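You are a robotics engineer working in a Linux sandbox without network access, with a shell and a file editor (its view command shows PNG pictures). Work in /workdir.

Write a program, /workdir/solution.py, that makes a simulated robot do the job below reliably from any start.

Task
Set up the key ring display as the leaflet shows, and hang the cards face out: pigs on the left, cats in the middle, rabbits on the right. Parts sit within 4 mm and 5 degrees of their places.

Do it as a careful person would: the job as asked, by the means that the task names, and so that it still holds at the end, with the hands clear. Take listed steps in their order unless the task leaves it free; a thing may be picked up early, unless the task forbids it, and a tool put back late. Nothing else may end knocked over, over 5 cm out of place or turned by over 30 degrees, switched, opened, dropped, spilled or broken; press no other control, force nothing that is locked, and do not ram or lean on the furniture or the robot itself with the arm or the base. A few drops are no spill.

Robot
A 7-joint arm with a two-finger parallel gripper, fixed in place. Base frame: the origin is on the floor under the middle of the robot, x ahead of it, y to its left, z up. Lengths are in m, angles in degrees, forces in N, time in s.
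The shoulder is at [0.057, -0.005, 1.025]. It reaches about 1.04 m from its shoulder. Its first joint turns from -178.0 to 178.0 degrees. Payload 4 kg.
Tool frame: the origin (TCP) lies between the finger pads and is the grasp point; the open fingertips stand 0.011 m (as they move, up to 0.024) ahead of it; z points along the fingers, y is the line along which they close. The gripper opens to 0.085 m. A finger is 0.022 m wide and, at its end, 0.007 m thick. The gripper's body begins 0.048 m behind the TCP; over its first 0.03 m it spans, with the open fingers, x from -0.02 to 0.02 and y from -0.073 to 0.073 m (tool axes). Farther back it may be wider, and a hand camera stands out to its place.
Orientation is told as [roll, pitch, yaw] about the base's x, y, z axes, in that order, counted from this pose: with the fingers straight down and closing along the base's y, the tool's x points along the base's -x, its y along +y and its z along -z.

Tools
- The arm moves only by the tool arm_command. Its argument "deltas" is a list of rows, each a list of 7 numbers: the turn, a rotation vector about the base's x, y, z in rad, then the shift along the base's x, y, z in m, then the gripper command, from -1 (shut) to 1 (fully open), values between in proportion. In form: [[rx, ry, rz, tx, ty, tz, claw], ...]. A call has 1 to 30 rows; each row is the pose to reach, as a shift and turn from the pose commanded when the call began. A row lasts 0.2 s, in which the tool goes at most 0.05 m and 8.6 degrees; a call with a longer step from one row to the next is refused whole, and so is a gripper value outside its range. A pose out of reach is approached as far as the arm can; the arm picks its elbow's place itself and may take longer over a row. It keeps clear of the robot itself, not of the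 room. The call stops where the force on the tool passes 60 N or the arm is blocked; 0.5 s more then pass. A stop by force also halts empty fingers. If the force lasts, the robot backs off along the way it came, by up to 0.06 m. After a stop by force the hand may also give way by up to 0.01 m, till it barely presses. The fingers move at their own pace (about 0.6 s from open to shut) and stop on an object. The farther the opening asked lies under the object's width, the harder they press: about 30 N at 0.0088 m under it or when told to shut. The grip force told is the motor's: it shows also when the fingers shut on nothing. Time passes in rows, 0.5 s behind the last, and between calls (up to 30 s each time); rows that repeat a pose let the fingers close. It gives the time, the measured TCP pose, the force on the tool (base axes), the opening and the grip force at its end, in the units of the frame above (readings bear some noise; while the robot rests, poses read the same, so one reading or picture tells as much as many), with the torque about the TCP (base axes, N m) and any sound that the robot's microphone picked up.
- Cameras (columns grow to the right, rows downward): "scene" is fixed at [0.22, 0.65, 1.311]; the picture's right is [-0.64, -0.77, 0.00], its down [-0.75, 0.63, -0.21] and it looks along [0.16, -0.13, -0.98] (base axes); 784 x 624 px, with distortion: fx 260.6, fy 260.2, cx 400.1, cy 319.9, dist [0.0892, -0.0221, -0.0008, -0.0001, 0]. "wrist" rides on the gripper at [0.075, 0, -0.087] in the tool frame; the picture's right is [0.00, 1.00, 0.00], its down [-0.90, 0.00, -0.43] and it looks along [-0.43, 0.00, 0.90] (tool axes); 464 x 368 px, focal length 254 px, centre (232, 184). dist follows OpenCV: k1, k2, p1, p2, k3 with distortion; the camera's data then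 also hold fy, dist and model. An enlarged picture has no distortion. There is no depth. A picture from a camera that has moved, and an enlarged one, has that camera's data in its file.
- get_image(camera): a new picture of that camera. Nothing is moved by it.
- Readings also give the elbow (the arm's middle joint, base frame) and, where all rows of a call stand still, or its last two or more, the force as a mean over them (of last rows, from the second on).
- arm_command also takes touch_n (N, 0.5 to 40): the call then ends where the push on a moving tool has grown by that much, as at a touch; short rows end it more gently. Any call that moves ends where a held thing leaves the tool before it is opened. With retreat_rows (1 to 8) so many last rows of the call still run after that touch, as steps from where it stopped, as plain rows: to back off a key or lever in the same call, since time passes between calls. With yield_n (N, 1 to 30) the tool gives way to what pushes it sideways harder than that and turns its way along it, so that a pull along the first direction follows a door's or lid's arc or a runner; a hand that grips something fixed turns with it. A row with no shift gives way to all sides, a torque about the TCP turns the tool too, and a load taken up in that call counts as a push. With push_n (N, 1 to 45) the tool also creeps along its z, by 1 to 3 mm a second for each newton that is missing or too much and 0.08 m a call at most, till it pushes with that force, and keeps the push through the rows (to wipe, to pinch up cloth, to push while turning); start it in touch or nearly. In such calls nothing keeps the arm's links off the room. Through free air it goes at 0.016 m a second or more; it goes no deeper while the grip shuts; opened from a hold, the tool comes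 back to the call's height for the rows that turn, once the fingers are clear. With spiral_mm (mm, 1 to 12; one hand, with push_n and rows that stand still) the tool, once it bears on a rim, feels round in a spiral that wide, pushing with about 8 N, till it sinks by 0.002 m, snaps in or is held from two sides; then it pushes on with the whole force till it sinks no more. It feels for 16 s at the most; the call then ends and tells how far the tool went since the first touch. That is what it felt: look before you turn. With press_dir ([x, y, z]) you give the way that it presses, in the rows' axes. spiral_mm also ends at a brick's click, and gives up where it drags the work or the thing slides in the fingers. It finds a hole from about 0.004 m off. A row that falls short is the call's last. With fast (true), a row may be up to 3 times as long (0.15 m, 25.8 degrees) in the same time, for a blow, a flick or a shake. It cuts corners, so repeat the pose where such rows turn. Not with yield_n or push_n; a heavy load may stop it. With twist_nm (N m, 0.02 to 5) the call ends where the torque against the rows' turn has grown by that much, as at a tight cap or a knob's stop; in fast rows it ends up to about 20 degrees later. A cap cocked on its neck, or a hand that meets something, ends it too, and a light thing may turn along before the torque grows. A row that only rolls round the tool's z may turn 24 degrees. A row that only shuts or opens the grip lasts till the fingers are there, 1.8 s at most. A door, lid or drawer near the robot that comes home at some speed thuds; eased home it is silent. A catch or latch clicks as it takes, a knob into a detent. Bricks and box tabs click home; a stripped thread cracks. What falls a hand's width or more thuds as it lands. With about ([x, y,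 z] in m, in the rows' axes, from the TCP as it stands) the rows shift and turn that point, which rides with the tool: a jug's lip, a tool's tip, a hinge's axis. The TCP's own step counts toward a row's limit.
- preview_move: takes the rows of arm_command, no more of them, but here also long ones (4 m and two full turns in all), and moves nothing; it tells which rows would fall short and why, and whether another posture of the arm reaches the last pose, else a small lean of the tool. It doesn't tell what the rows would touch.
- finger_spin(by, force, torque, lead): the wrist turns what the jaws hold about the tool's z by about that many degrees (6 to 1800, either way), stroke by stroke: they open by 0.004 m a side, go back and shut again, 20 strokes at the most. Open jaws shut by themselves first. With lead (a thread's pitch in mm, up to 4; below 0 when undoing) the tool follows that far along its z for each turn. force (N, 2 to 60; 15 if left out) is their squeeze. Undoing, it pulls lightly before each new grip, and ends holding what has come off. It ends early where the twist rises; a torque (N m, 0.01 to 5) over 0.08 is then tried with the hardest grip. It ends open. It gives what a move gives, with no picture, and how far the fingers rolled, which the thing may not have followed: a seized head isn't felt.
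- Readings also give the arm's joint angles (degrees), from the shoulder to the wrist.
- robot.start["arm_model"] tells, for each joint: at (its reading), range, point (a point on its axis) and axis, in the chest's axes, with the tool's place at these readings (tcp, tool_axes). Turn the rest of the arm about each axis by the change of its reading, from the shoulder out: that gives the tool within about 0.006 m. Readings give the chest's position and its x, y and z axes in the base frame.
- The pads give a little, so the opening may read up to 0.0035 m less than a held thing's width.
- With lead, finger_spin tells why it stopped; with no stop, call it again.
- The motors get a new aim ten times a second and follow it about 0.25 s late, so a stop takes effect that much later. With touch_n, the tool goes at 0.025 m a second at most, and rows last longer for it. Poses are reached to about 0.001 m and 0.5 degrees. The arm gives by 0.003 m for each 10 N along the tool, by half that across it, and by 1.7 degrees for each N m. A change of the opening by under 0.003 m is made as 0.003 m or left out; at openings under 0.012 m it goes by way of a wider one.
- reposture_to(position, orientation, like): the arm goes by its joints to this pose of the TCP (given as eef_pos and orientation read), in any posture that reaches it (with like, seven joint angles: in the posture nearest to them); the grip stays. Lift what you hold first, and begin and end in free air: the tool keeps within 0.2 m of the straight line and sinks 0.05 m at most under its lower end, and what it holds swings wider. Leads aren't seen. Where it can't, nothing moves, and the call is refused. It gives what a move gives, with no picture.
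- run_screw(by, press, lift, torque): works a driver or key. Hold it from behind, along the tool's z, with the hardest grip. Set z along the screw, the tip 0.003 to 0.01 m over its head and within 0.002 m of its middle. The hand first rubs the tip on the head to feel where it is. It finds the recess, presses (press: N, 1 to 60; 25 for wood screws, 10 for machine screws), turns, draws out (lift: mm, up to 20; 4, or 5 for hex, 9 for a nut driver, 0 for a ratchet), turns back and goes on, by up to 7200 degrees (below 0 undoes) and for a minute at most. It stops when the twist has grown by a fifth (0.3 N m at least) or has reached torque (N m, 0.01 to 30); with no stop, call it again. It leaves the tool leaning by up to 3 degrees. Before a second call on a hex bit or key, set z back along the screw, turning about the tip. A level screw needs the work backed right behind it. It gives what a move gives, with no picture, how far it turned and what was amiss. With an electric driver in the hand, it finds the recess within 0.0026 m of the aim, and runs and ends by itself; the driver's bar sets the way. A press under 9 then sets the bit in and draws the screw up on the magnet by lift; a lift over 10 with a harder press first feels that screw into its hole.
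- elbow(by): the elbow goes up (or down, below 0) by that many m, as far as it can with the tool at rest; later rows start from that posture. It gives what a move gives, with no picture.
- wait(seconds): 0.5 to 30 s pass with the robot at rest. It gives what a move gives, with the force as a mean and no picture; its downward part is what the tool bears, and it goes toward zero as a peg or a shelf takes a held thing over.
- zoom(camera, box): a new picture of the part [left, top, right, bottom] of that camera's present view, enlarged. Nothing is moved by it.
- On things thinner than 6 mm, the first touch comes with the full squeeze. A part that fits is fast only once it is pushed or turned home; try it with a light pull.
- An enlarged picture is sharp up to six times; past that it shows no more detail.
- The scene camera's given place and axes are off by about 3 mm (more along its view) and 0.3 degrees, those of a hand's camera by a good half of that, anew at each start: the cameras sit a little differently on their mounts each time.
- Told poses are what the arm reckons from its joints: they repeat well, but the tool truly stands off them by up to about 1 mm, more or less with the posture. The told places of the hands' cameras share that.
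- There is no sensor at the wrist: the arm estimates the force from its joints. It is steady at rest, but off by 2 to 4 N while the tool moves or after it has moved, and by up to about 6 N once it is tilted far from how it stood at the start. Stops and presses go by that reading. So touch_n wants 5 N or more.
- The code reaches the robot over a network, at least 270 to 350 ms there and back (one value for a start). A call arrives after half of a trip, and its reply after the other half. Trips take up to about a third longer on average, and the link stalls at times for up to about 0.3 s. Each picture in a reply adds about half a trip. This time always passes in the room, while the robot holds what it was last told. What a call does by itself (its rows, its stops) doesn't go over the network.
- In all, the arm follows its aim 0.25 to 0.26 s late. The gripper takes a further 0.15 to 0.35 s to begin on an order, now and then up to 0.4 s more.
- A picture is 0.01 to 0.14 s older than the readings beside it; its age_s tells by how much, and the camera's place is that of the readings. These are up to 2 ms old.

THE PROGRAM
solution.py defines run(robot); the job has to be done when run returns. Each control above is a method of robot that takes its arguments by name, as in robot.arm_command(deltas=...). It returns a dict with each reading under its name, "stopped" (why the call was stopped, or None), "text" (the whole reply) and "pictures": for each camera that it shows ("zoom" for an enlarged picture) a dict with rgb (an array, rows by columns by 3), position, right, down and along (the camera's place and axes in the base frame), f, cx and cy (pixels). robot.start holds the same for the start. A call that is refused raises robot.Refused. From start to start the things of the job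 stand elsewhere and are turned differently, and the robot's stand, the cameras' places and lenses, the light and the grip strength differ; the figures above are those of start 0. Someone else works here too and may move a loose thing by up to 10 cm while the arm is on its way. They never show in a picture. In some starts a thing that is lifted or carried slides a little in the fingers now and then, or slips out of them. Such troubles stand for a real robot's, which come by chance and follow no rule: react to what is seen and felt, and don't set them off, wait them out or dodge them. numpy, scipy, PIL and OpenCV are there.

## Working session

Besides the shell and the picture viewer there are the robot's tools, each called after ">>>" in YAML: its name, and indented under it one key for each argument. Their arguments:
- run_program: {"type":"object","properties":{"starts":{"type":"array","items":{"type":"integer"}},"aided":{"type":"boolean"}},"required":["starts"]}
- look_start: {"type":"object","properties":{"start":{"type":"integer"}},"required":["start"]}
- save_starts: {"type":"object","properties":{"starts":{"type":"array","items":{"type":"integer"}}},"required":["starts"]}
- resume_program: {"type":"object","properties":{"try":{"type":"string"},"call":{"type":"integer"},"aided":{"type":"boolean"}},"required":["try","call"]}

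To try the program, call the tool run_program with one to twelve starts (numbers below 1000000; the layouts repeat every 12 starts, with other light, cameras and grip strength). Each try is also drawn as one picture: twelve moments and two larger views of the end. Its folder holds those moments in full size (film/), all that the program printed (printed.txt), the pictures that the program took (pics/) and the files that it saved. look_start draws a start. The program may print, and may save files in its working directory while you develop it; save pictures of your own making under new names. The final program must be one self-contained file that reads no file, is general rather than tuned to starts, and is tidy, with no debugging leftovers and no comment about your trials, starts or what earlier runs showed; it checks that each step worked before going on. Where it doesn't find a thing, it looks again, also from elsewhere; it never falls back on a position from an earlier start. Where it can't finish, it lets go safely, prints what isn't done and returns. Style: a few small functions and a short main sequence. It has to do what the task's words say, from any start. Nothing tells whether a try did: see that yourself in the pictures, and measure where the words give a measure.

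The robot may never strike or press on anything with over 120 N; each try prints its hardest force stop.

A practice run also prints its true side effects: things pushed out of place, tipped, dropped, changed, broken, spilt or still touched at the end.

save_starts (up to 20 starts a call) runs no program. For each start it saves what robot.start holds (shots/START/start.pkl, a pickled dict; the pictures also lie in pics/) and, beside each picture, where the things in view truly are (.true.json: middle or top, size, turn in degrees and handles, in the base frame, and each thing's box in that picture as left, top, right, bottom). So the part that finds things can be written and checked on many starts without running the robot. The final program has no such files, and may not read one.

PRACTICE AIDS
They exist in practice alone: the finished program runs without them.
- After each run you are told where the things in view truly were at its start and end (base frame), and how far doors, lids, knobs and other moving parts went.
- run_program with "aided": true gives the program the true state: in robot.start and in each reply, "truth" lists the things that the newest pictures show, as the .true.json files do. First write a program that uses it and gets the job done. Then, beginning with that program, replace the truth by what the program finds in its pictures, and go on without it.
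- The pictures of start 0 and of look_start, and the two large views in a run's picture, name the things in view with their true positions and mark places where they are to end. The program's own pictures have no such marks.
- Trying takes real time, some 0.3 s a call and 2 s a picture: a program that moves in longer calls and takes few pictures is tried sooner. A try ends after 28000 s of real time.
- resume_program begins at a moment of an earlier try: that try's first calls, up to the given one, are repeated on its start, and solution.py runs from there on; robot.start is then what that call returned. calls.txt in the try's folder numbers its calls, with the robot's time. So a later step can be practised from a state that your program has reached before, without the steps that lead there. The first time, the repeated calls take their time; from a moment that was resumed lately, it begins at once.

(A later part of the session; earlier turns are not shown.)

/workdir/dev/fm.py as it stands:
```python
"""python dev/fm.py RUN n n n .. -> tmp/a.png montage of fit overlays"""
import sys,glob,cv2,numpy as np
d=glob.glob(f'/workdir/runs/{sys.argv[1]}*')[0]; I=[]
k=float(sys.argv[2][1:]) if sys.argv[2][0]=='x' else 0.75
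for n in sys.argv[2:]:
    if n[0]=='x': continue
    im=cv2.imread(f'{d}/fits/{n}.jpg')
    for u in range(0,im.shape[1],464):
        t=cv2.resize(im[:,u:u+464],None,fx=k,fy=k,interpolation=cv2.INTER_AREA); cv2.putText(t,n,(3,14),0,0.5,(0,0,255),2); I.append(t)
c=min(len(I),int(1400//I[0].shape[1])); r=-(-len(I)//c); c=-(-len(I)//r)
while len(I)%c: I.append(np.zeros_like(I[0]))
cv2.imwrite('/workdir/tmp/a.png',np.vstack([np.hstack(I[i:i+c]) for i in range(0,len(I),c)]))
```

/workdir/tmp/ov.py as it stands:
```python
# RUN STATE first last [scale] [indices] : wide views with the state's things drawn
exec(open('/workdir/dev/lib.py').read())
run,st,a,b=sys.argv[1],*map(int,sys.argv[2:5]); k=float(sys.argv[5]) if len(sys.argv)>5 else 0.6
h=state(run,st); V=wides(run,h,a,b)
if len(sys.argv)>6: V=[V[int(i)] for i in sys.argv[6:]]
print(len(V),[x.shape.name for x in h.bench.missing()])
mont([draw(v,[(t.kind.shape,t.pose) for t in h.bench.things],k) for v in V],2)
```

View /workdir/tmp/a.png

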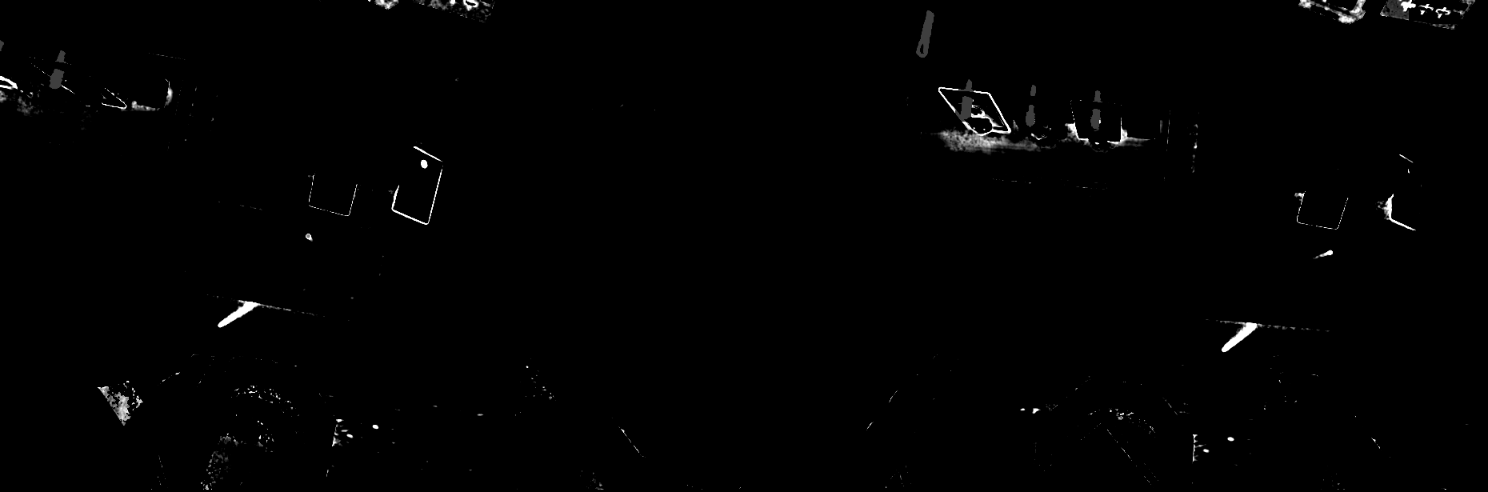

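```bash
cd /workdir && export OMP_NUM_THREADS=1 OPENBLAS_NUM_THREADS=1; grep -v "fit#" runs/066_start32/log.txt | awk '$1>=70 && $1<=300' | cut -c1-180 | head -40; python tmp/ov.py 066_start32 296 249 296 0.7 1 2 3 4
```

```text
72 176s grasp -> True w30.0 g26
74 180s put step1 post[-111 105 117] x[1 0 0] z[0 0 1] 
76 183s CHAOS drop post[-261 -133 73] x[0.1 0.3 1] z[-1 0.1 0.1]
78 184s TROUBLE Slipped('a thing slipped out of the fingers') ['carry_out', 'bring', 'put', 'travel', 'reach', '<genexpr>', 'reposture', 'call', 'fingers', 'rows', 'note']
78 184s look_over
106 226s examine yellow card[203 17 19] x[-0.9 -0.3 -0.2] z[-0.4 0.9 0.3] -> yellow card[202 16 20] x[-0.9 -0.3 -0.1] z[-0.4 0.9 0.3] ERR [-1 -0.2 0.9]
106 226s missing [] undone [1, 2, 3, 4, 5, 6, 7, 8, 9, 10, 11, 12, 13, 14, 15, 16, 17, 18, 19]
106 226s set_plinth 
106 226s carry_out step1 post
106 226s pick post[-266 -132 18] x[0 0 1] z[-1 0 0] grip30@[-7 0 -49] z[-0.9 0 -0.5] x[0.5 0 -0.9] 
114 239s grasp -> True w30.0 g23
116 241s put step1 post[-111 105 117] x[1 0 0] z[0 0 1] 
128 256s arm_command 9 F [3.4 1.3 -0.4] w30.0 STOP in row 9: the force on the tool chan 
129 258s arm_command 4 F [2.3 1.1 4.2] w30.0 
130 260s arm_command 4 F [2.2 1.2 -2.3] w30.0 STOP in row 3: the force on the tool chan 
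131 261s arm_command 9 F [2.9 0.8 -0.9] w30.0 STOP in row 4: the force on the tool chan 
131 261s insert 0.0 -> False 
142 274s arm_command 4 F [2.5 1.7 -3] w30.0 STOP in row 4: the force on the tool chan 
143 276s arm_command 3 F [1.9 0.3 -1.3] w30.0 STOP in row 3: the force on the tool chan 
143 276s insert 1.3 -> False 
145 281s TROUBLE Trouble('the plinth is not where it was thought to be') ['carry_out', 'bring', 'put', 'check_mouths', 'follow_place', 'follow', 'track']
145 281s park post[-109 106 181] x[1 0 0] z[0 0 1]
145 281s put rest post[-100 -52 111] x[1 0 0] z[0 0 1] 
149 292s arm_command 7 F [1.7 2.9 -3.7] w30.0 STOP in row 6: the force on the tool chan 
150 293s arm_command 9 F [0.9 2.4 -3.8] w30.0 STOP in row 3: the force on the tool chan 
150 293s insert 0.0 -> False 
151 295s set_down post[-99 -52 151] x[1 0 0] z[0 0 1]
154 302s arm_command 27 F [-0.1 -0.5 -2.1] w30.0 STOP in row 7: the force on the tool chan 
155 304s arm_command 30 F [-1.3 -0.1 -1.8] w30.0 STOP in row 6: the force on the tool chan 
156 305s arm_command 30 F [0 0.1 -1.3] w30.0 STOP in row 4: the force on the tool chan 
157 309s arm_command 29 F [-0.4 0.4 -1.1] w30.0 STOP in row 14: the force on the tool cha 
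158 311s arm_command 18 F [0.8 -0.4 0.2] w30.0 STOP in row 3: the force on the tool chan 
158 311s release left -46.4
159 313s look_over
184 390s examine yellow card[433 173 -1] x[0.4 0.9 -0.3] z[-0.9 0.4 0] -> yellow card[432 173 0] x[0.4 0.9 -0.3] z[-0.9 0.4 0] ERR [-0.1 0.6 -1]
184 390s rummage 
206 424s examine post[439 235 27] x[-0.1 -0.8 -0.6] z[1 -0.1 -0.2] -> GONE ERR [441.9 312.5 -19.7]
211 433s missing ['post'] undone [1, 2, 3, 4, 5, 6, 7, 8, 9, 10, 11, 12, 13, 14, 15, 16, 17, 18, 19]
211 433s set_plinth 
211 433s drag 
4 ['post']
```

View /workdir/tmp/a.png

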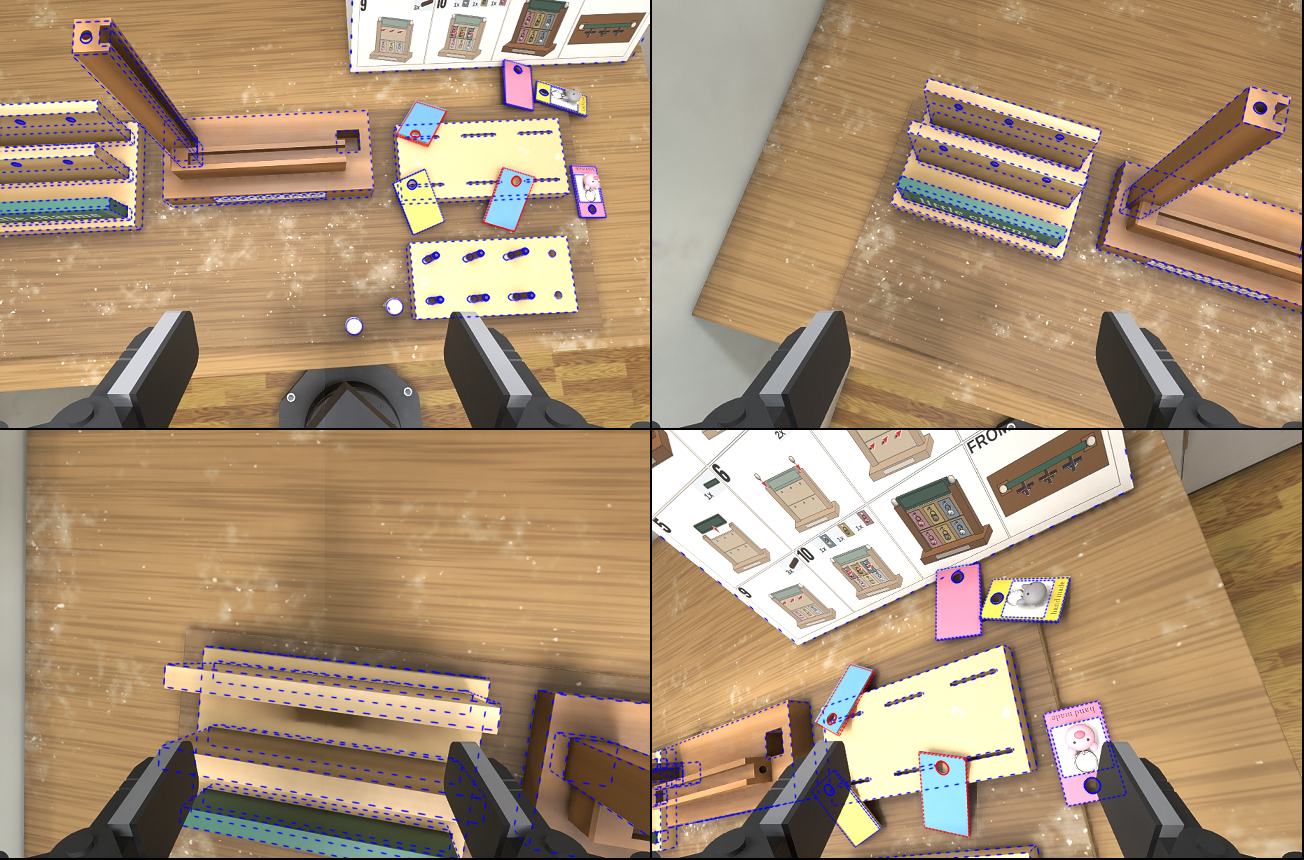

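```bash
cd /workdir && export OMP_NUM_THREADS=1 OPENBLAS_NUM_THREADS=1; awk '$1>=106 && $1<=131' runs/066_start32/log.txt | cut -c1-150 | head -40; awk '$1>=114 && $1<=131' runs/066_start32/moves.txt | cut -c1-150
```

```text
106 225s fit#52 yellow card [0.84 1] [1.1 2.2 1.1] [0.1 0.1 -0.4] ERR [-1 -0.2 0.9]
106 226s fit#53 yellow card [0.84 1] [-0.5 0.2 -0.2] [-0.2 0.3 0.3] ERR [-1 -0.2 0.9]
106 226s fit#54 yellow card [0.96 1] [0.2 0 0] [0.1 0.2 -0.4] ERR [-1.1 0 0.5]
106 226s fit#55 yellow card [0.84 1] [-0.3 0 -0.3] [0.3 -0.3 -0.6] ERR [-0.6 -0.2 0.3]
106 226s fit#56 yellow card [0.96 1] [0.2 0 0] [0.1 0.2 -0.4] ERR [-1.1 0 0.6]
106 226s fit#57 yellow card [0.84 1] [-0.4 0 -0.3] [0.3 -0.3 -0.6] ERR [-0.6 -0.2 0.3]
106 226s examine yellow card[203 17 19] x[-0.9 -0.3 -0.2] z[-0.4 0.9 0.3] -> yellow card[202 16 20] x[-0.9 -0.3 -0.1] z[-0.4 0.9 0.3] ERR [-1 -0.2 0.9
106 226s missing [] undone [1, 2, 3, 4, 5, 6, 7, 8, 9, 10, 11, 12, 13, 14, 15, 16, 17, 18, 19]
106 226s set_plinth 
106 226s carry_out step1 post
106 226s pick post[-266 -132 18] x[0 0 1] z[-1 0 0] grip30@[-7 0 -49] z[-0.9 0 -0.5] x[0.5 0 -0.9] 
109 233s fit#58 post [0.84 0.73] [1.6 1.2 0] [0.5 -2.8 -2.3] ERR [1.6 1.2 -0.3]
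111 234s fit#59 post [0.77 0.72] [-0.4 -0.4 -0.1] [-0.5 0.4 0.6] ERR [1 1.1 0.3]
111 235s fit#60 post [0.76 0.72] [-0.4 -0.5 -0.1] [-0.5 0.4 0.5] ERR [1 1.1 0.3]
111 235s fit#61 post [0.78 0.72] [-0.6 -1.1 -0.7] [-0.6 0.1 1.3] ERR [0.8 1.1 0.5]
111 235s fit#62 post [0.78 0.72] [0.4 0 -3.1] [-4 -0.7 0.3] ERR [0.8 1.2 0.5]
114 239s grasp -> True w30.0 g23
116 241s fit#63 post [0.79 0.58] [-0.2 -0.3 -0.4] [0.6 0.2 0.8] ERR [1.5 0.6 -0.6]
116 241s fit#64 post [0.69 0.73] [0 0.2 -0.1] [-0.8 0.4 -0.9] ERR [1 0.5 1.6]
116 241s put step1 post[-111 105 117] x[1 0 0] z[0 0 1] 
119 247s fit#65 post [0.69 0] [0.1 0.4 0.1] [-1 0.1 -1.2] ERR [2.9 0.3 0.9]
119 247s fit#66 post [0.75 0] [0.1 0 0] [0.7 0.1 -1.6] ERR [2.6 0.3 -0.9]
119 247s fit#67 post [0.83 0] [0.2 2.4 0.3] [1.2 0.1 -0.9] ERR [1.9 0.4 -0.7]
119 247s fit#68 post [0.83 0] [10.2 -6.3 -3.9] [6.7 -2.1 6.9] ERR [2.1 2.3 0.9]
120 248s fit#69 plinth [0.9 0.49] [-0.1 -0.1 -0.2] [-0.3 -2 0] ERR [1.1 -0.7 -0.8]
124 252s fit#70 plinth [0.95 0.34] [-0.2 0.2 0.5] [1.2 0.2 0.4] ERR [1.6 0.4 -0.6]
126 253s fit#71 post [0.71 0] [0 -0.3 0] [-0.1 0 -0.4] ERR [3.1 -0.3 -1.7]
126 253s fit#72 post [0.67 0] [0.1 -0.2 0.3] [-0.5 0 -0.9] ERR [3.7 -0.4 -1.5]
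126 253s fit#73 post [0.8 0] [0.1 3.2 0.3] [-0.9 0 -5] ERR [3.5 -0.4 -1.2]
126 254s fit#74 post [0.82 0] [1.4 2.7 -5.2] [-1.6 0.1 -6.6] ERR [1.2 0.1 0.3]
128 256s arm_command 9 F [3.4 1.3 -0.4] w30.0 STOP in row 9: the force on the tool chan 
129 258s arm_command 4 F [2.3 1.1 4.2] w30.0 
130 260s arm_command 4 F [2.2 1.2 -2.3] w30.0 STOP in row 3: the force on the tool chan 
131 261s arm_command 9 F [2.9 0.8 -0.9] w30.0 STOP in row 4: the force on the tool chan 
131 261s insert 0.0 -> False 
114 arm 4 dt2.1 [0. 0. 0.] [ 12.2 515.9 775.5] [  1.   27.1 132.9] q [  97   63  -14   60   23   84 -161] F [ 0.9 -0.5  1.8] w30.0 
115 arm 6 dt2.0 [ 0.  0. 40.] [ 11.5 515.9 814.7] [  1.1  27.1 133. ] q [  97   60  -13   59   22   88 -160] F [-1.7 -0.8 -1.7] w30.0 
117 rep 0 dt3.4  [120.1 563.7 901.6] [ 14.4   0.9 129.2] q [  76   51   -8   56   -3   85 -132] F [ 0.3  0.4 -1.1] w30.0 
118 rep 0 dt5.3  [274.7 584.8 891.9] [  0.6 -59.3 131.9] q [ 44  53  -1  83 -68  67 -49] F [ 2.   0.6 -2.4] w30.0 
122 arm 3 dt3.8 [-53.4 -40.   20. ] [221.3 544.3 912.7] [ 21.7 -51.1 118.2] q [ 49  48   2  85 -59  73 -66] F [ 1.5  1.5 -2.2] w30.0 
124 arm 3 dt2.2 [ 53.8  39.8 -20.1] [275.3 584.  893. ] [  0.4 -59.  132.1] q [ 43  53  -2  83 -67  66 -50] F [ 2.1  0.8 -2.9] w30.0 
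125 arm 2 dt1.4 [ -1.3  -0.3 -29.8] [273.1 584.1 863.2] [  1.1 -59.6 131.6] q [ 44  56  -1  83 -69  66 -46] F [ 1.5  1.6 -2.3] w30.0 
127 arm 1 dt1.9 [ 0.3 -0.1 -3.9] [273.2 584.3 859. ] [  0.1 -59.3 133. ] q [ 44  57  -1  83 -69  65 -45] F [ 2.2  1.2 -2.1] w30.0 
128 arm 9 dt2.8 [ 0.6 -0.4 -9.6] [274.2 583.8 853.6] [  0.9 -59.4 132.2] q [ 44  57  -2  83 -69  66 -45] F [ 3.4  1.3 -0.4] w30.0 stopped in row 9: th
129 arm 4 dt1.7 [-0.4  0.1 -4.2] [273.8 583.8 853.5] [  0.6 -59.1 132.2] q [ 44  57  -2  83 -69  65 -45] F [2.3 1.1 4.2] w30.0 
130 arm 4 dt1.5 [  0.    0.1 -19.1] [273.5 584.9 851.5] [  0.5 -58.9 132.4] q [ 44  57  -2  83 -69  65 -45] F [ 2.2  1.2 -2.3] w30.0 stopped in row 3:
131 arm 9 dt1.6 [  0.3  -1.  -17.1] [274.3 583.6 851.9] [  0.7 -59.3 132.3] q [ 43  58  -2  83 -69  65 -45] F [ 2.9  0.8 -0.9] w30.0 stopped in row 4:
```

```bash
cd /workdir && export OMP_NUM_THREADS=1 OPENBLAS_NUM_THREADS=1; python dev/fm.py 066_start32 x0.8 63 65 67 68 71 74
```

```text
(no output)
```

View /workdir/tmp/a.png

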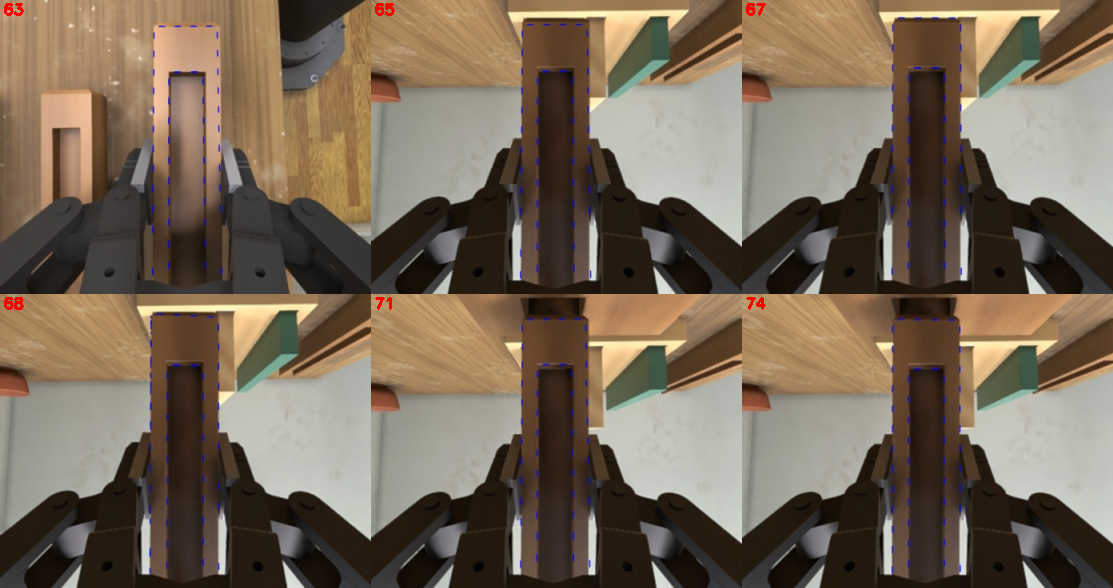

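```bash
cd /workdir && export OMP_NUM_THREADS=1 OPENBLAS_NUM_THREADS=1; awk '$1>=132 && $1<=158' runs/066_start32/log.txt | grep "fit#" | cut -c1-110 ; awk '$1>=132 && $1<=159' runs/066_start32/moves.txt | cut -c1-125;  grep -h "pick post" runs/066*/log.txt runs/058*/log.txt | sed 's/.*grip/grip/' | sort | uniq -c | sort -rn | head
```

```text
133 264s fit#75 plinth [0.93 0.49] [-0.2 0 -0.5] [-0.8 -0.3 -0.3] ERR [1.2 -0.4 -0.9]
137 267s fit#76 plinth [0.9 0.27] [0.2 -0.1 0.2] [0.4 0.2 0.1] ERR [1 0.2 -1.1]
139 269s fit#77 post [0.62 0] [0 0.5 -0.1] [-1.8 0.3 0] ERR [7.6 0.1 -0.8]
139 269s fit#78 post [0.62 0] [0 0.5 -0.1] [-1.7 0.3 0.1] ERR [7.6 0.1 -0.8]
139 269s fit#79 post [0.8 0] [0.1 4.3 0.2] [-3.4 0.1 6.4] ERR [4.7 0.3 0.6]
139 269s fit#80 post [0.77 0] [2 16.5 0.1] [1 -0.2 9.2] ERR [2.6 0.4 0.1]
145 281s fit#81 plinth [0.14 0.41] [-0.5 0.6 -0.7] [-1.1 -1.2 0.1] ERR [13.2 -3.1 -30]
145 281s fit#82 plinth [0.11 0.49] [2 1.6 0.3] [-2.5 1.3 1.9] ERR [10.5 -2.5 -28.1]
145 281s fit#83 plinth [0.17 0.89] [-0.8 5.4 11.7] [-14.5 -19.6 4.3] ERR [17.4 -30.1 -25.9]
145 281s fit#84 plinth [0.15 0.91] [13 -3.4 7.5] [-19.4 -8.3 13.7] ERR [3.9 -21.4 -13.8]
148 288s fit#85 post [0.59 0] [-0.1 -0.2 -0.2] [1.5 0 0.1] ERR [-6.1 -0.6 1.2]
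148 288s fit#86 post [0.55 0] [0 -0.2 0.1] [1.3 -0.3 -0.1] ERR [-5.9 -0.3 1.3]
148 288s fit#87 post [0.67 0] [-0.1 -4 0] [4.1 -0.3 -2] ERR [-2.5 -0.2 -1.7]
148 288s fit#88 post [0.69 0] [-2.3 2 1.2] [1 -0.1 -10.6] ERR [-2.6 -0.1 -1.9]
132 arm 9 dt2.7 [-0.5  0.3 42.5] [273.4 582.9 894.3] [  0.7 -59.2 132.3] q [ 44  53  -2  83 -67  67 -50] F [ 2.2  0.3 -2.9] w
135 arm 4 dt3.0 [-40.2   3.2 -19.6] [233.6 586.3 874.9] [  7.5 -46.9 111.8] q [ 54  44   2  97 -73  47 -62] F [ 2.3  0.8 -2. 
137 arm 4 dt2.2 [39.5 -3.4 20.1] [272.6 582.8 894.5] [  0.7 -59.3 132.3] q [ 43  53  -2  83 -67  66 -50] F [ 1.3  1.1 -2.4] w
138 arm 2 dt1.3 [  0.2   2.5 -31.4] [273.4 585.6 863.4] [  1.  -59.2 131.6] q [ 44  56  -2  83 -69  65 -47] F [ 1.4  0.9 -2. 
140 arm 2 dt2.2 [-1.9  1.3 -8.9] [271.6 587.3 854.9] [ -0.1 -65.  132.8] q [ 41  60  -4  83 -72  67 -41] F [ 2.6 -0.5 -2.8] w
141 arm 9 dt2.6 [  0.3  -0.6 -10.1] [270.4 587.  844.2] [  0.1 -65.  132.7] q [ 41  61  -5  83 -72  67 -40] F [ 1.  3. -1.] w
142 arm 4 dt1.9 [  1.5  -0.3 -14.4] [271.9 586.3 835.7] [  0.5 -65.1 132.3] q [ 40  62  -5  82 -72  67 -39] F [ 2.5  1.7 -3. 
143 arm 3 dt1.7 [ 0.   0.4 -5.9] [272.1 586.3 835.7] [  0.7 -64.9 131.9] q [ 40  62  -5  83 -72  66 -40] F [ 1.9  0.3 -1.3] w
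144 arm 11 dt3.0 [ 0.6 -0.6 54.1] [273.9 585.8 889.8] [  0.  -64.5 132.5] q [ 40  56  -5  83 -70  68 -45] F [ 3.   0.1 -7.3] 
146 rep 0 dt3.4  [178.7 486.6 876.1] [  0.9 -63.9 133. ] q [ 42  48   0 111 -79  66 -23] F [ 3.5  0.1 -6.9] w30.0 
147 rep 0 dt1.4  [166.7 471.4 859. ] [  0.7 -64.4 133. ] q [ 41  50  -1 115 -81  65 -17] F [ 2.5  1.7 -6. ] w30.0 
149 arm 7 dt3.0 [ -0.4  -0.4 -33.5] [165.3 471.2 841. ] [  0.4 -65.2 132.7] q [ 40  53  -2 116 -83  65 -13] F [ 1.7  2.9 -3.7
150 arm 9 dt1.6 [  1.4  -0.6 -16.2] [166.3 470.7 841. ] [  0.9 -65.  132.4] q [ 40  53  -2 115 -82  65 -14] F [ 0.9  2.4 -3.8
151 arm 4 dt1.7 [ 0.4 -0.1 19.8] [167.4 470.6 860.6] [  0.8 -64.8 132.9] q [ 40  50  -2 115 -80  65 -17] F [ 2.9 -0.3 -3.4] w
152 rep 0 dt5.1  [168.8 456.  856. ] [ -30.4   -2.6 -113.4] q [ 57  39  -1  98 -36  56  32] F [ 0.2  0.8 -1.4] w30.0 
153 rep 0 dt3.0  [172.9 425.3 852.9] [  0.1  -0.1 -46.7] q [ 74  31  -2 104   2  45  57] F [ 0.6  0.4 -2.1] w30.0 
154 arm 27 dt2.3 [  0.6  -0.  -80. ] [174.6 425.7 838.9] [  0.    0.2 -46.7] q [ 73  33  -3 104   2  43  57] F [-0.1 -0.5 -2.
155 arm 30 dt2.1 [ -1.1  -0.4 -58.2] [173.9 425.2 832.9] [ -0.2  -0.2 -46.7] q [ 73  33  -2 105   2  42  56] F [-1.3 -0.1 -1.
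156 arm 30 dt1.7 [ -0.4   0.1 -58.1] [172.8 425.  830.6] [  0.    0.3 -46.7] q [ 73  34  -3 105   2  41  57] F [ 0.   0.1 -1.
157 arm 29 dt3.8 [  0.7   0.3 -57.7] [173.4 425.5 807.2] [  0.2   0.1 -46.7] q [ 73  36  -3 106   3  38  56] F [-0.4  0.4 -1.
158 arm 18 dt1.5 [  0.1  -0.2 -34.3] [173.4 425.6 807.2] [  0.1  -0.2 -46.6] q [ 73  36  -3 106   3  38  56] F [ 0.8 -0.4  0.
159 arm 12 dt3.7 [-0.3  0.1 70. ] [173.4 424.6 876.9] [  0.1  -0.2 -46.6] q [ 72  29  -4 102   3  49  56] F [-0.1  0.8 -0.1] 
     12 grip30@[-8 0 -2] z[-1 0 -0.3] x[-0.3 0 1] 
      9 grip30@[-8 0 0] z[-1 0 0] x[0 0 1] 
      8 grip30@[2 0 87] z[0.3 0 -1] x[-1 0 -0.3] 
      5 grip30@[-8 0 -47] z[-1 0 -0.3] x[-0.3 0 1] 
      3 grip30@[-8 0 25] z[-1 0 0] x[0 0 -1] 
      3 grip30@[-8 0 0] z[-1 0 0] x[0 0 -1] 
      3 grip30@[-8 0 -45] z[-1 0 0] x[0 0 1] 
      3 grip30@[-4 0 88] z[-0.5 0 -0.9] x[0.9 0 -0.5] 
      2 grip30@[0 0 87] z[0 0 -1] x[-1 0 0] 
      2 grip30@[-8 0 50] z[-1 0 0] x[0 0 -1] 
```

```bash
cd /workdir; export OMP_NUM_THREADS=1 OPENBLAS_NUM_THREADS=1; grep -v "fit#" runs/066_start28/log.txt | awk '$1>=186' | grep -v "arm_command" | cut -c1-175 | head -60
```

```text
187 305s put step3 panel[-2 66 72] x[1 0 0] z[0 0 1] 
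188 307s CHAOS drop panel[-283 50 120] x[1 -0.1 0] z[0 0.1 1]
190 309s TROUBLE Slipped('a thing slipped out of the fingers') ['carry_out', 'bring', 'put', 'travel', 'reach', '<genexpr>', 'reposture', 'call', 'fingers', 'rows', 'note']
190 309s look_over
220 391s examine panel[-293 -13 15] x[1 -0.1 0] z[-0.1 -1 0] -> panel[-292 -14 24] x[-1 0.1 0] z[0.1 1 0.3] ERR [0.7 -1.2 -0.5]
220 391s missing [] undone [3, 4, 5, 6, 7, 8, 9, 10, 11, 12, 13, 14, 15, 16, 17, 18, 19]
220 391s carry_out step3 panel
220 391s read panel[-292 -14 24] x[-1 0.1 0] z[0.1 1 0.3]
222 397s pick panel[-296 129 48] x[1 0 0] z[0 0 1] grip15@[-17 0 22] z[-0.3 0 -0.9] x[-0.9 0 0.3] 
231 411s grasp -> True w14.7 g22
233 415s put step3 panel[-1 65 72] x[1 0 0] z[0 0 1] 
255 464s release left 0.4
256 466s insert 0.0 -> True 
258 468s carry_out step4 panel
258 468s read panel[-292 -13 23] x[-1 0.1 0] z[0.1 0.9 0.3]
263 481s pick panel[-292 -13 22] x[-1 0 0] z[0.1 0.9 0.3] grip84@[-30 1 0] z[-0.5 -0.9 0] x[-0.9 0.5 0] 
268 490s REFUSED reposture_to it found no way there; nothing moved
276 501s scoop 
280 510s grasp -> True w85.3 g22
282 514s put slot panel[-240 19 109] x[0 0 1] z[1 0 0] 
295 537s insert 0.0 -> False 
307 553s release left -0.2
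308 557s insert 1.3 -> True 
309 558s read panel[-239 20 108] x[0 0 1] z[1 0 0]
313 567s TROUBLE Trouble('the panel has been moved') ['carry_out', 'bring', 'read', 'sight']
313 567s look_over
351 637s missing [] undone [4, 5, 6, 7, 8, 9, 10, 11, 12, 13, 14, 15, 16, 17, 18, 19]
351 637s carry_out step4 panel
351 638s pick panel[-239 18 110] x[0 0 1] z[1 0 0] grip15@[79 0 19] z[-0.9 0 -0.5] x[0.5 0 -0.9] 
360 655s grasp -> True w14.7 g20
362 659s put rest panel[-200 -130 42] x[1 0 0] z[0 0 1] 
368 672s release left -0.3
369 674s insert 0.0 -> True 
369 674s inspect panel[-200 -130 42] x[1 0 0] z[0 0 1] 
373 681s pick panel[-200 -124 41] x[1 0 0] z[0 0 1] grip15@[14 0 22] z[-0.2 0 -1] x[-1 0 0.2] 
381 692s grasp -> True w14.7 g23
383 695s put step4 panel[-2 66 156] x[1 0 0] z[0 0 1] 
384 698s reposture_to 0 F [0.5 0.4 0.6] w5.3 STOP thing left the tool; the commanded THUD
384 698s TROUBLE Slipped('a thing slipped out of the fingers') ['carry_out', 'bring', 'put', 'travel', 'reach', '<genexpr>', 'reposture', 'note']
384 698s look_over
418 795s examine panel[-121 -106 5] x[1 0 0] z[0 -1 -0.1] -> panel[-120 -106 7] x[-1 0 0] z[0 1 0] ERR [0.4 0.9 -0.4]
418 795s missing [] undone [4, 5, 6, 7, 8, 9, 10, 11, 12, 13, 14, 15, 16, 17, 18, 19]
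418 795s carry_out step4 panel
418 795s read panel[-120 -106 7] x[-1 0 0] z[0 1 0]
420 799s TROUBLE Trouble('the panel has been moved') ['carry_out', 'bring', 'read', 'sight']
420 799s look_over
456 902s examine header[-368 190 21] x[-1 0 0] z[0 0 -1] -> header[-369 193 18] x[1 0 0] z[0 0 1] 
461 920s examine panel[-120 -107 9] x[-1 0 0] z[0 1 0] -> panel[-121 -107 6] x[1 0 0] z[0 -1 0] ERR [-0.5 0.1 -0.9]
461 920s missing [] undone [4, 5, 6, 7, 8, 9, 10, 11, 12, 13, 14, 15, 16, 17, 18, 19]
461 920s carry_out step4 panel
461 920s read panel[-121 -107 6] x[1 0 0] z[0 -1 0]
463 930s pick panel[-121 -107 8] x[1 0 0] z[0 -1 0] grip84@[0 5 0] z[-0.9 -0.5 0] x[-0.5 0.9 0] 
472 943s scoop 
476 952s grasp -> True w84.0 g21
478 957s put slot panel[-241 74 108] x[0 0 1] z[1 0 0] 
493 981s insert 0.0 -> False 
505 1000s insert 1.3 -> False 
515 1015s insert -1.3 -> False 
525 1030s insert 0.3 -> False 
536 1046s release left -2.7
```

```bash
cd /workdir && export OMP_NUM_THREADS=1 OPENBLAS_NUM_THREADS=1; grep -v "fit#" runs/066_start28/log.txt | awk '$1>=536' | cut -c1-175 | head -24; awk '$1==313 || $1==420|| $1==570 || $1==603 || ($1>=478 && $1<=540)' runs/066_start28/log.txt | grep "fit#" | cut -c1-100 | awk 'NR<=12 || NR%3==0'
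```

```text
536 1046s release left -2.7
537 1049s insert 2.6 -> True 
538 1050s read panel[-240 74 109] x[0 0 1] z[1 0 0]
540 1054s pick panel[-240 76 109] x[0 0 1] z[1 0 0] grip15@[79 0 19] z[-0.9 0 -0.5] x[0.5 0 -0.9] 
550 1067s grasp -> True w14.7 g20
552 1072s put rest panel[-200 -130 42] x[1 0 0] z[0 0 1] 
558 1088s arm_command 6 F [-0.2 2.1 0.7] w14.7 STOP in row 6: the force on the tool chan 
558 1088s release left -0.1
559 1091s insert 0.0 -> True 
559 1091s inspect panel[-200 -130 42] x[1 0 0] z[0 0 1] 
563 1096s read panel[-198 -129 41] x[1 0 0] z[0 -0.1 1]
570 1151s TROUBLE Trouble('the panel is not where it was thought to be') ['carry_out', 'bring', 'read', 'sight', 'refit', 'track']
570 1151s look_over
597 1196s missing [] undone [4, 5, 6, 7, 8, 9, 10, 11, 12, 13, 14, 15, 16, 17, 18, 19]
597 1196s carry_out step4 panel
597 1196s pick panel[-283 7 46] x[-1 0 0] z[0 0 1] grip15@[15 0 22] z[0 0 -1] x[1 0 0] 
601 1211s reposture_to 0 F [-0.4 -0.1 -0.9] w22.1 THUD
603 1213s TROUBLE Trouble('the panel has been moved') ['carry_out', 'bring', 'pick', 'sight']
603 1213s look_over
639 1293s examine panel[283 62 13] x[1 0 0] z[0 1 0] -> GONE ERR [284.3 -4 -58.9]
648 1309s examine panel[-283 38 14] x[1 0 0] z[0 1 0] -> panel[-283 40 11] x[1 0 0] z[0 -1 0] ERR [-281.9 -26.3 -61]
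648 1309s missing [] undone [4, 5, 6, 7, 8, 9, 10, 11, 12, 13, 14, 15, 16, 17, 18, 19]
648 1309s carry_out step4 panel
648 1309s read panel[-283 40 11] x[1 0 0] z[0 -1 0]
313 567s fit#127 panel [0.52 1] [0 0.1 -0.6] [-0.7 -1.1 0.2] ERR [-0.6 0.1 0.2]
313 567s fit#128 panel [0.53 1] [0 0.1 -0.9] [-0.7 -1.2 0.2] ERR [-0.6 0 0.3]
313 567s fit#129 panel [0.52 1] [2.5 -3.3 2.4] [-0.9 1 -1.6] ERR [-0.8 0.6 0.3]
313 567s fit#130 panel [0.53 1] [-7 -1.3 8.4] [6.9 -8.3 0.2] ERR [-0.7 0.3 0.3]
420 798s fit#170 panel [0.69 1] [0.5 -0.3 0] [-0.2 -0.2 0.9] ERR [0.4 0.7 0.4]
420 798s fit#171 panel [0.69 1] [0.4 -0.3 0] [-0.2 -0.2 0.9] ERR [0.4 0.7 0.5]
420 799s fit#172 panel [0.86 1] [0.5 -1.6 0.8] [-1.5 1.9 -3.6] ERR [-0.6 1.6 -2.9]
420 799s fit#173 panel [0.86 1] [4.6 -6 -0.3] [2.2 7.2 -6.4] ERR [-0.5 1.6 -2.9]
478 955s fit#196 panel [0.95 0.88] [-0.2 0.1 -0.1] [0.5 0.4 0] ERR [-0.7 0.6 -2.1]
484 968s fit#197 panel [0.9 0] [0 -0.1 0] [0 0 0.3] ERR [-0.6 0.9 -0.6]
488 973s fit#198 rack [0.58 0.63] [0.4 0 0] [-0.2 -0.1 0.8] 
488 973s fit#199 rack [0.63 0.63] [0.3 -0.3 -0.5] [-0.8 -0.3 1] 
490 976s fit#202 panel [0.83 0] [0.1 0 0.1] [0.2 0 0] ERR [-0.5 1.6 -1]
498 988s fit#205 rack [0.67 0.52] [1 0.1 0.2] [-0.3 0.1 -0.7] 
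500 991s fit#208 panel [0.72 0] [0 1 0] [0 0 -0.3] ERR [-0.4 1.4 5.6]
510 1007s fit#211 rack [0.6 0.58] [0.2 -0.1 0] [0.2 0.2 0.1] 
510 1007s fit#214 rack [0.68 0.59] [0.2 2.3 0.2] [-1.1 -2.3 -1.5] 
520 1022s fit#217 rack [0.66 0.6] [0.2 0.3 0] [0.1 0 -0.2] 
522 1025s fit#220 panel [0.84 0] [0 1.3 0] [0.6 0.1 -0.2] ERR [-0.3 1.3 -2.5]
530 1037s fit#223 rack [0.65 0.65] [0.5 -0.3 -0.3] [-1.2 -1 0.2] 
538 1050s fit#226 panel [0.92 0] [0.2 0 0] [0.8 -0.2 -0.1] ERR [-0.3 1.1 0]
540 1053s fit#229 panel [0.71 1] [2.4 -1.1 1] [4.2 0.2 2.5] ERR [2 6.6 -0.4]
570 1150s fit#251 panel [0.37 1] [0 0.2 -1] [-0.7 -1 -1.2] ERR [-0.9 0.2 1.2]
603 1213s fit#254 panel [0.27 0.78] [0 0 0.4] [-0.4 -0.5 -0.2] ERR [-281.6 -60 -25.9]
603 1213s fit#257 panel [0.81 1] [11 -4.4 8.7] [-27.2 18.4 -28.9] ERR [-313.5 -56.9 -51.8]
```

```bash
cd /workdir && export OMP_NUM_THREADS=1 OPENBLAS_NUM_THREADS=1; grep -v "fit#" runs/066_start34/log.txt | awk '$1>=870 && $1<=1500' | grep -v "arm_command\|release\|grasp -> True\|inspect\|carry_out step\|look_over" | sed 's/\[.carry_out.*//; s/ x\[[^]]*\]$//' | cut -c1-140
```

```text
877 1511s put step11 pink card[-60 6 74] x[1 0 0] z[0 -0.1 1] 
879 1520s CHAOS drop pink card[296 101 133] x[1 0.1 0] z[0 -0.2 1]
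881 1522s TROUBLE Slipped('a thing slipped out of the fingers') 
882 1524s PEGS [-8.2 87] 81 [-7.8 87] 81 [-8.1 86] 83
945 1635s examine pink card[297 61 30] x[1 0.1 0] z[0.1 -1 -0.2] -> pink card[297 62 30] x[1 0.1 0] z[0.1 -1 -0.2] ERR [-0.9 -0.3 0.5]
945 1635s missing [] undone [11, 12, 13, 14, 15, 16, 17, 18, 19]
946 1638s PEGS [-8.2 87] 81 [-7.8 87] 81 [-8.1 86] 83
946 1641s pick pink card[297 62 30] x[1 0.1 0] z[0.1 -1 -0.2] grip46@[0 -5 -5] z[0 -1 0.3] x[0 -0.3 -1] 
957 1659s put rest pink card[-225 -104 12] x[1 0 0] z[0 -1 -0.2] 
966 1702s insert 0.0 -> True 
968 1710s pick pink card[-226 -103 11] x[1 0 0] z[0 -1 -0.3] grip46@[0 -3 -20] z[0 -0.9 0.5] x[0 -0.5 -0.9] 
979 1730s put rest pink card[-175 -130 36] x[0 1 0] z[-0.3 0 -1] 
986 1753s insert 0.0 -> True 
989 1757s pick pink card[-144 -130 2] x[0 1 0] z[-1 0 0] grip46@[0 -4 -22] z[0 0.9 -0.5] x[0 -0.5 -0.9] 
1001 1776s put step11 pink card[-62 7 74] x[1 0 0] z[0 -0.1 1] 
1003 1783s reposture_to 0 F [2.9 -2.9 -0.9] w40.0 STOP thing left the tool; the commanded 
1003 1783s TROUBLE Slipped('a thing slipped out of the fingers') 
1004 1784s PEGS [-8.2 87] 82 [-7.8 87] 81 [-8.1 86] 83
1062 1894s examine pink card[12 -96 12] x[1 0.1 0] z[0.1 -1 -0.3] -> pink card[12 -96 11] x[1 0.1 0] z[0.1 -1 -0.3] ERR [-0.9 0.5 0.2]
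1062 1894s missing [] undone [11, 12, 13, 14, 15, 16, 17, 18, 19]
1063 1896s PEGS [-8.2 87] 82 [-7.8 87] 81 [-8.1 86] 83
1063 1899s pick pink card[12 -96 11] x[1 0.1 0] z[0.1 -1 -0.3] grip46@[0 -8 -20] z[0 -1 0] x[0 0 -1] 
1073 1916s put rest pink card[-225 -104 12] x[1 0 0] z[0 -1 -0.2] 
1080 1929s insert 0.0 -> True 
1082 1934s pick pink card[-225 -103 11] x[1 0 0] z[0 -1 -0.2] grip46@[0 -3 -20] z[0 -0.9 0.5] x[0 -0.5 -0.9] 
1093 1956s put rest pink card[-175 -130 36] x[0 1 0] z[-0.3 0 -1] 
1102 1983s insert 0.0 -> True 
1105 1989s pick pink card[-144 -131 2] x[0 1 0] z[-1 0 0] grip46@[0 -4 -22] z[0 0.9 -0.5] x[0 -0.5 -0.9] 
1116 2009s put step11 pink card[-62 7 75] x[1 0 0] z[0 -0.1 1] 
1133 2050s insert 0.0 -> True 
1141 2064s PEGS [-8.2 86] 84 [-7.8 87] 81 [-8.1 86] 83
1141 2064s pick yellow card[371 106 48] x[1 0 0] z[0 -0.1 1] grip46@[0 -3 6] z[0 0.7 -0.7] x[0 0.7 0.7] 
1156 2092s put step12 yellow card[1 8 75] x[1 0 0] z[0 -0.1 1] 
1171 2128s insert 0.0 -> False 
1187 2171s insert 1.3 -> True 
1189 2174s TROUBLE Trouble('the yellow card is not where it was thought to be') 
1190 2176s PEGS [-7.5 86] 84 [-7.1 86] 83 [-8.1 86] 83
1248 2304s examine yellow card[-5 -20 34] x[1 -0.1 -0.1] z[-0.1 -0.6 -0.8] -> yellow card[-5 -20 34] x[1 -0.1 -0.1] z[-0.1 -0.6 -0.8] ERR [-
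1248 2304s missing [] undone [12, 13, 14, 15, 16, 17, 18, 19]
1249 2306s PEGS [-7.5 86] 84 [-7.1 86] 83 [-8.1 86] 83
1249 2306s pick yellow card[99 -129 2] x[0 -1 0] z[1 0 0] grip46@[0 -6 -8] z[0 0.7 -0.7] x[0 -0.7 -0.7] 
1261 2324s put step12 yellow card[-2 26 74] x[1 0 0] z[0 -0.1 1] 
1278 2370s insert 0.0 -> True 
1287 2383s PEGS [-7.5 86] 85 [-7.8 86] 83 [-8.1 86] 83
1287 2387s pick blue card[192 206 3] x[-1 0 0] z[0 1 -0.3] grip46@[0 0 -20] z[0 -0.7 0.7] x[0 0.7 0.7] 
1300 2408s put rest blue card[-150 -104 36] x[0 1 0] z[-0.3 0 -1] 
1302 2431s CHAOS drop blue card[326 107 205] x[-1 0.2 0.2] z[0.1 0.9 -0.3]
1304 2434s TROUBLE Slipped('a thing slipped out of the fingers') 
1305 2435s PEGS [-7.5 86] 85 [-7.8 86] 83 [-8.1 86] 83
1378 2592s examine yellow card[-5 1 39] x[1 -0.1 0] z[-0.1 -0.9 -0.3] -> yellow card[-5 1 39] x[1 -0.1 0] z[-0.1 -0.9 -0.4] ERR [-1.3 0.7 -0
1384 2607s examine blue card[321 103 28] x[-1 0.3 -0.1] z[0.3 0.9 -0.3] -> blue card[322 102 30] x[-1 0.3 -0.1] z[0.3 0.9 -0.3] ERR [-0.4 0.
1384 2607s missing [] undone [12, 13, 14, 15, 16, 17, 18, 19]
1385 2609s PEGS [-7.5 86] 85 [-7.8 86] 83 [-8.1 86] 83
1385 2609s pick yellow card[0 22 79] x[1 -0.1 0] z[0 0.5 0.9] grip46@[0 2 -22] z[0 1 -0.3] x[0 0.3 1] 
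1398 2629s TROUBLE Slipped('a thing slipped out of the fingers') 
1400 2632s PEGS [-7.5 86] 84 [-7.8 86] 84 [-8.1 86] 83
1457 2732s missing [] undone [12, 13, 14, 15, 16, 17, 18, 19]
1458 2736s PEGS [-7.5 86] 84 [-7.8 86] 84 [-8.1 86] 83
1458 2736s pick yellow card[-2 26 74] x[1 0 0] z[0 0.4 0.9] grip46@[0 -1 -8] z[0 1 -0.3] x[0 0.3 1] 
1462 2742s pick yellow card[-2 22 76] x[1 -0.1 0] z[0 0.5 0.9] grip46@[0 2 -22] z[0 1 -0.3] x[0 0.3 1] 
1474 2764s put step12 yellow card[-3 26 74] x[1 0 0] z[0 -0.1 1] 
1476 2773s reposture_to 0 F [0.1 -1.3 -0.4] w46.0 THUD
1484 2787s TROUBLE Trouble('the peg is not where it was thought to be') 
1485 2791s park yellow card[-41 -43 108] x[1 0 0] z[0 0 1]
1485 2792s put rest yellow card[-225 -130 36] x[1 0 0] z[0 0.3 1] 
1491 2807s insert 0.0 -> True 
1496 2813s PEGS [-6.8 86] 83 [-8.8 86] 83
```

```bash
cd /workdir && export OMP_NUM_THREADS=1 OPENBLAS_NUM_THREADS=1; awk '$1>=1141 && $1<=1189' runs/066_start34/log.txt | cut -c1-118 | grep -v "PEGS"; awk '$1>=1166 && $1<=1172 || $1>=1182 && $1<=1188' runs/066_start34/moves.txt | sed 's/ q \[[^]]*\]//' | cut -c1-125
```

```text
1141 2064s carry_out step12 yellow card
1141 2064s pick yellow card[371 106 48] x[1 0 0] z[0 -0.1 1] grip46@[0 -3 6] z[0 0.7 -0.7] x[0 0.7 0.7] 
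1148 2079s fit#483 yellow card [0.64 0.9] [0.3 0.8 0] [1 0.2 -2.2] ERR [-2.9 5.8 1.7]
1148 2079s fit#484 yellow card [0.9 0.9] [-0.1 0.2 -0.4] [3 -1 -2.9] ERR [-0.6 6.4 1]
1151 2081s fit#485 yellow card [0.89 0.92] [0 0.1 0] [0 0.1 -0.2] ERR [-0.7 6.5 0.7]
1154 2087s grasp -> True w46.0 g17
1156 2091s fit#486 yellow card [0.9 1] [0 0.4 0.3] [0.3 0 0.3] ERR [-0.6 -0.1 -0.5]
1156 2092s put step12 yellow card[1 8 75] x[1 0 0] z[0 -0.1 1] 
1162 2110s fit#487 yellow card [0.89 1] [0 0 0] [0 0 0] ERR [-0.9 -0.1 -1]
1163 2111s fit#488 plinth [0.56 1] [-0.1 0.1 0.1] [-1 -0.8 1.3] ERR [-1.1 -1.1 2]
1163 2111s fit#489 plinth [0.76 0.96] [0.1 0.1 0] [-1.2 -0.4 -0.8] ERR [-1.5 -0.9 -0.1]
1167 2117s fit#490 peg [0.82 0.93] [-1.3 1.2 -0.1] [0.6 0.5 0.2] ERR [-0.7 -0.3 -1]
1169 2120s fit#491 yellow card [0.72 0.95] [0 -0.1 -0.1] [0.1 0 0.2] ERR [-0.7 -0.6 5.5]
1169 2120s fit#492 yellow card [0.76 0.95] [0.2 -1 0.1] [-0.2 0.1 1.4] ERR [-0.6 -0.7 4.3]
1169 2120s fit#493 yellow card [0.87 1] [0 -2.1 0] [-4 0 10.4] ERR [-0.8 0.1 -0.3]
1169 2120s fit#494 yellow card [0.57 0.97] [0.4 13 0.5] [12.2 -0.1 15.2] ERR [-1.2 5.4 -8.3]
1171 2128s arm_command 8 F [-2.4 -2.6 -1.5] w46.0 STOP in row 8: the force on the tool chan 
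1171 2128s insert 0.0 -> False 
1173 2132s fit#495 plinth [0.78 0.96] [-0.1 0.2 0] [0 0.1 -0.1] ERR [-1.5 -0.8 -0.2]
1173 2133s fit#496 plinth [0.78 0.96] [-0.2 0.1 0] [0 0.1 0] ERR [-1.5 -0.8 -0.1]
1177 2138s fit#497 peg [0.82 0.94] [-1.2 1.1 1] [0.3 0.2 0.7] ERR [-0.8 -0.4 -0.4]
1179 2141s fit#498 yellow card [0.81 0.95] [-0.1 -0.4 -0.1] [-0.1 -0.1 1.4] ERR [-0.6 -1.1 2.6]
1183 2152s arm_command 4 F [-1.4 -0.7 0.8] w46.0 STOP in row 4: the force on the tool chan 
1184 2156s arm_command 4 F [-2.3 -2 -0.7] w46.0 STOP in row 4: the force on the tool chan 
1185 2159s arm_command 3 F [-6.7 -4.4 0.2] w46.0 
1186 2166s arm_command 7 F [-4.9 -6.3 0.9] w46.0 
1186 2166s release left -0.0
1187 2171s insert 1.3 -> True 
1188 2172s fit#499 plinth [0.21 0.65] [-0.1 -0.1 -0.3] [-0.1 -0.3 -0.7] ERR [0.7 -19.2 -0.8]
1188 2172s fit#500 plinth [0.57 0.85] [-1.4 0.4 -2.8] [11.6 14.8 -1.5] ERR [-2.3 -0.3 -1.6]
1188 2172s fit#501 plinth [0.68 0.85] [-0.2 -0.3 -2.7] [12.3 14.3 0.6] ERR [-1.1 0 0.1]
1188 2172s fit#502 plinth [0.69 0.85] [0.2 1.5 -5.7] [11.6 9.4 -4.1] ERR [-1.4 -0.1 0.1]
1189 2174s fit#503 yellow card [0.17 0] [-0.3 -0.1 0.4] [0 -0.1 0.1] ERR [0.6 41.1 42.1]
1189 2174s fit#504 yellow card [0.64 0] [12.3 -19 0] [-3.7 1 -0.3] ERR [-2.7 39.2 41.8]
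1189 2174s fit#505 yellow card [0.72 0] [20.8 -9.9 -1.6] [5.4 -6.2 -1.1] ERR [8.3 40 40.6]
1189 2174s fit#506 yellow card [0.67 0] [4.3 -19.4 3.1] [-21.3 -13.3 -0.5] ERR [-2.9 16.4 41.5]
1189 2174s TROUBLE Trouble('the yellow card is not where it was thought to be') ['carry_out', 'bring', 'put', 'check_s
1167 arm 3 dt2.2 [11.7 37.5 18.5] [316.1 407.5 852.1] [   0.    47.9 -136. ] F [-0.5 -1.7  1.1] w46.0 
1168 arm 1 dt1.3 [11.7 11.8 -2.9] [328.4 419.4 849.2] [  -0.4   47.5 -135.9] F [-1.  -1.8 -1.7] w46.0 
1170 arm 1 dt2.3 [3.1 2.8 0.4] [330.8 422.1 849.5] [   0.9   48.6 -135.4] F [ 1.7 -1.8 -1.3] w46.0 
1171 arm 8 dt2.7 [ 6.4  6.6 -1.8] [335.5 427.1 848.4] [   0.3   48.9 -135.3] F [-2.4 -2.6 -1.5] w46.0 stopped in row 8: the f
1172 arm 6 dt2.0 [-20.3 -19.6   5. ] [315.1 407.3 853.4] [   0.3   48.9 -135.3] F [-0.4  1.3 -3.1] w46.0 
1182 arm 8 dt2.5 [ 6.4  6.7 -0.9] [335.6 427.6 848.9] [   0.3   49.4 -135.7] F [-1.7 -2.9  0.1] w46.0 
1183 arm 4 dt1.7 [11.   9.7 -3.3] [341.5 432.7 847. ] [  -0.2   49.  -135.7] F [-1.4 -0.7  0.8] w46.0 stopped in row 4: the f
1184 arm 4 dt2.0 [ 5.1  4.6 -1.4] [343.5 434.5 845.8] [   0.5   49.  -135.3] F [-2.3 -2.  -0.7] w46.0 stopped in row 4: the f
1185 arm 3 dt1.5 [ 3.1  2.8 -0.2] [344.1 435.2 845.8] [   0.5   49.  -135.2] F [-6.7 -4.4  0.2] w46.0 
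1186 arm 7 dt2.3 [ 5.6  5.1 -1. ] [349.4 440.1 844.9] [   0.    49.3 -136. ] F [-4.9 -6.3  0.9] w46.0 
1187 arm 9 dt3.1 [-24.5 -23.7  29.3] [328.2 419.2 874.6] [  -0.1   49.6 -136. ] F [-0.3 -1.2 -1.4] w53.2 
```

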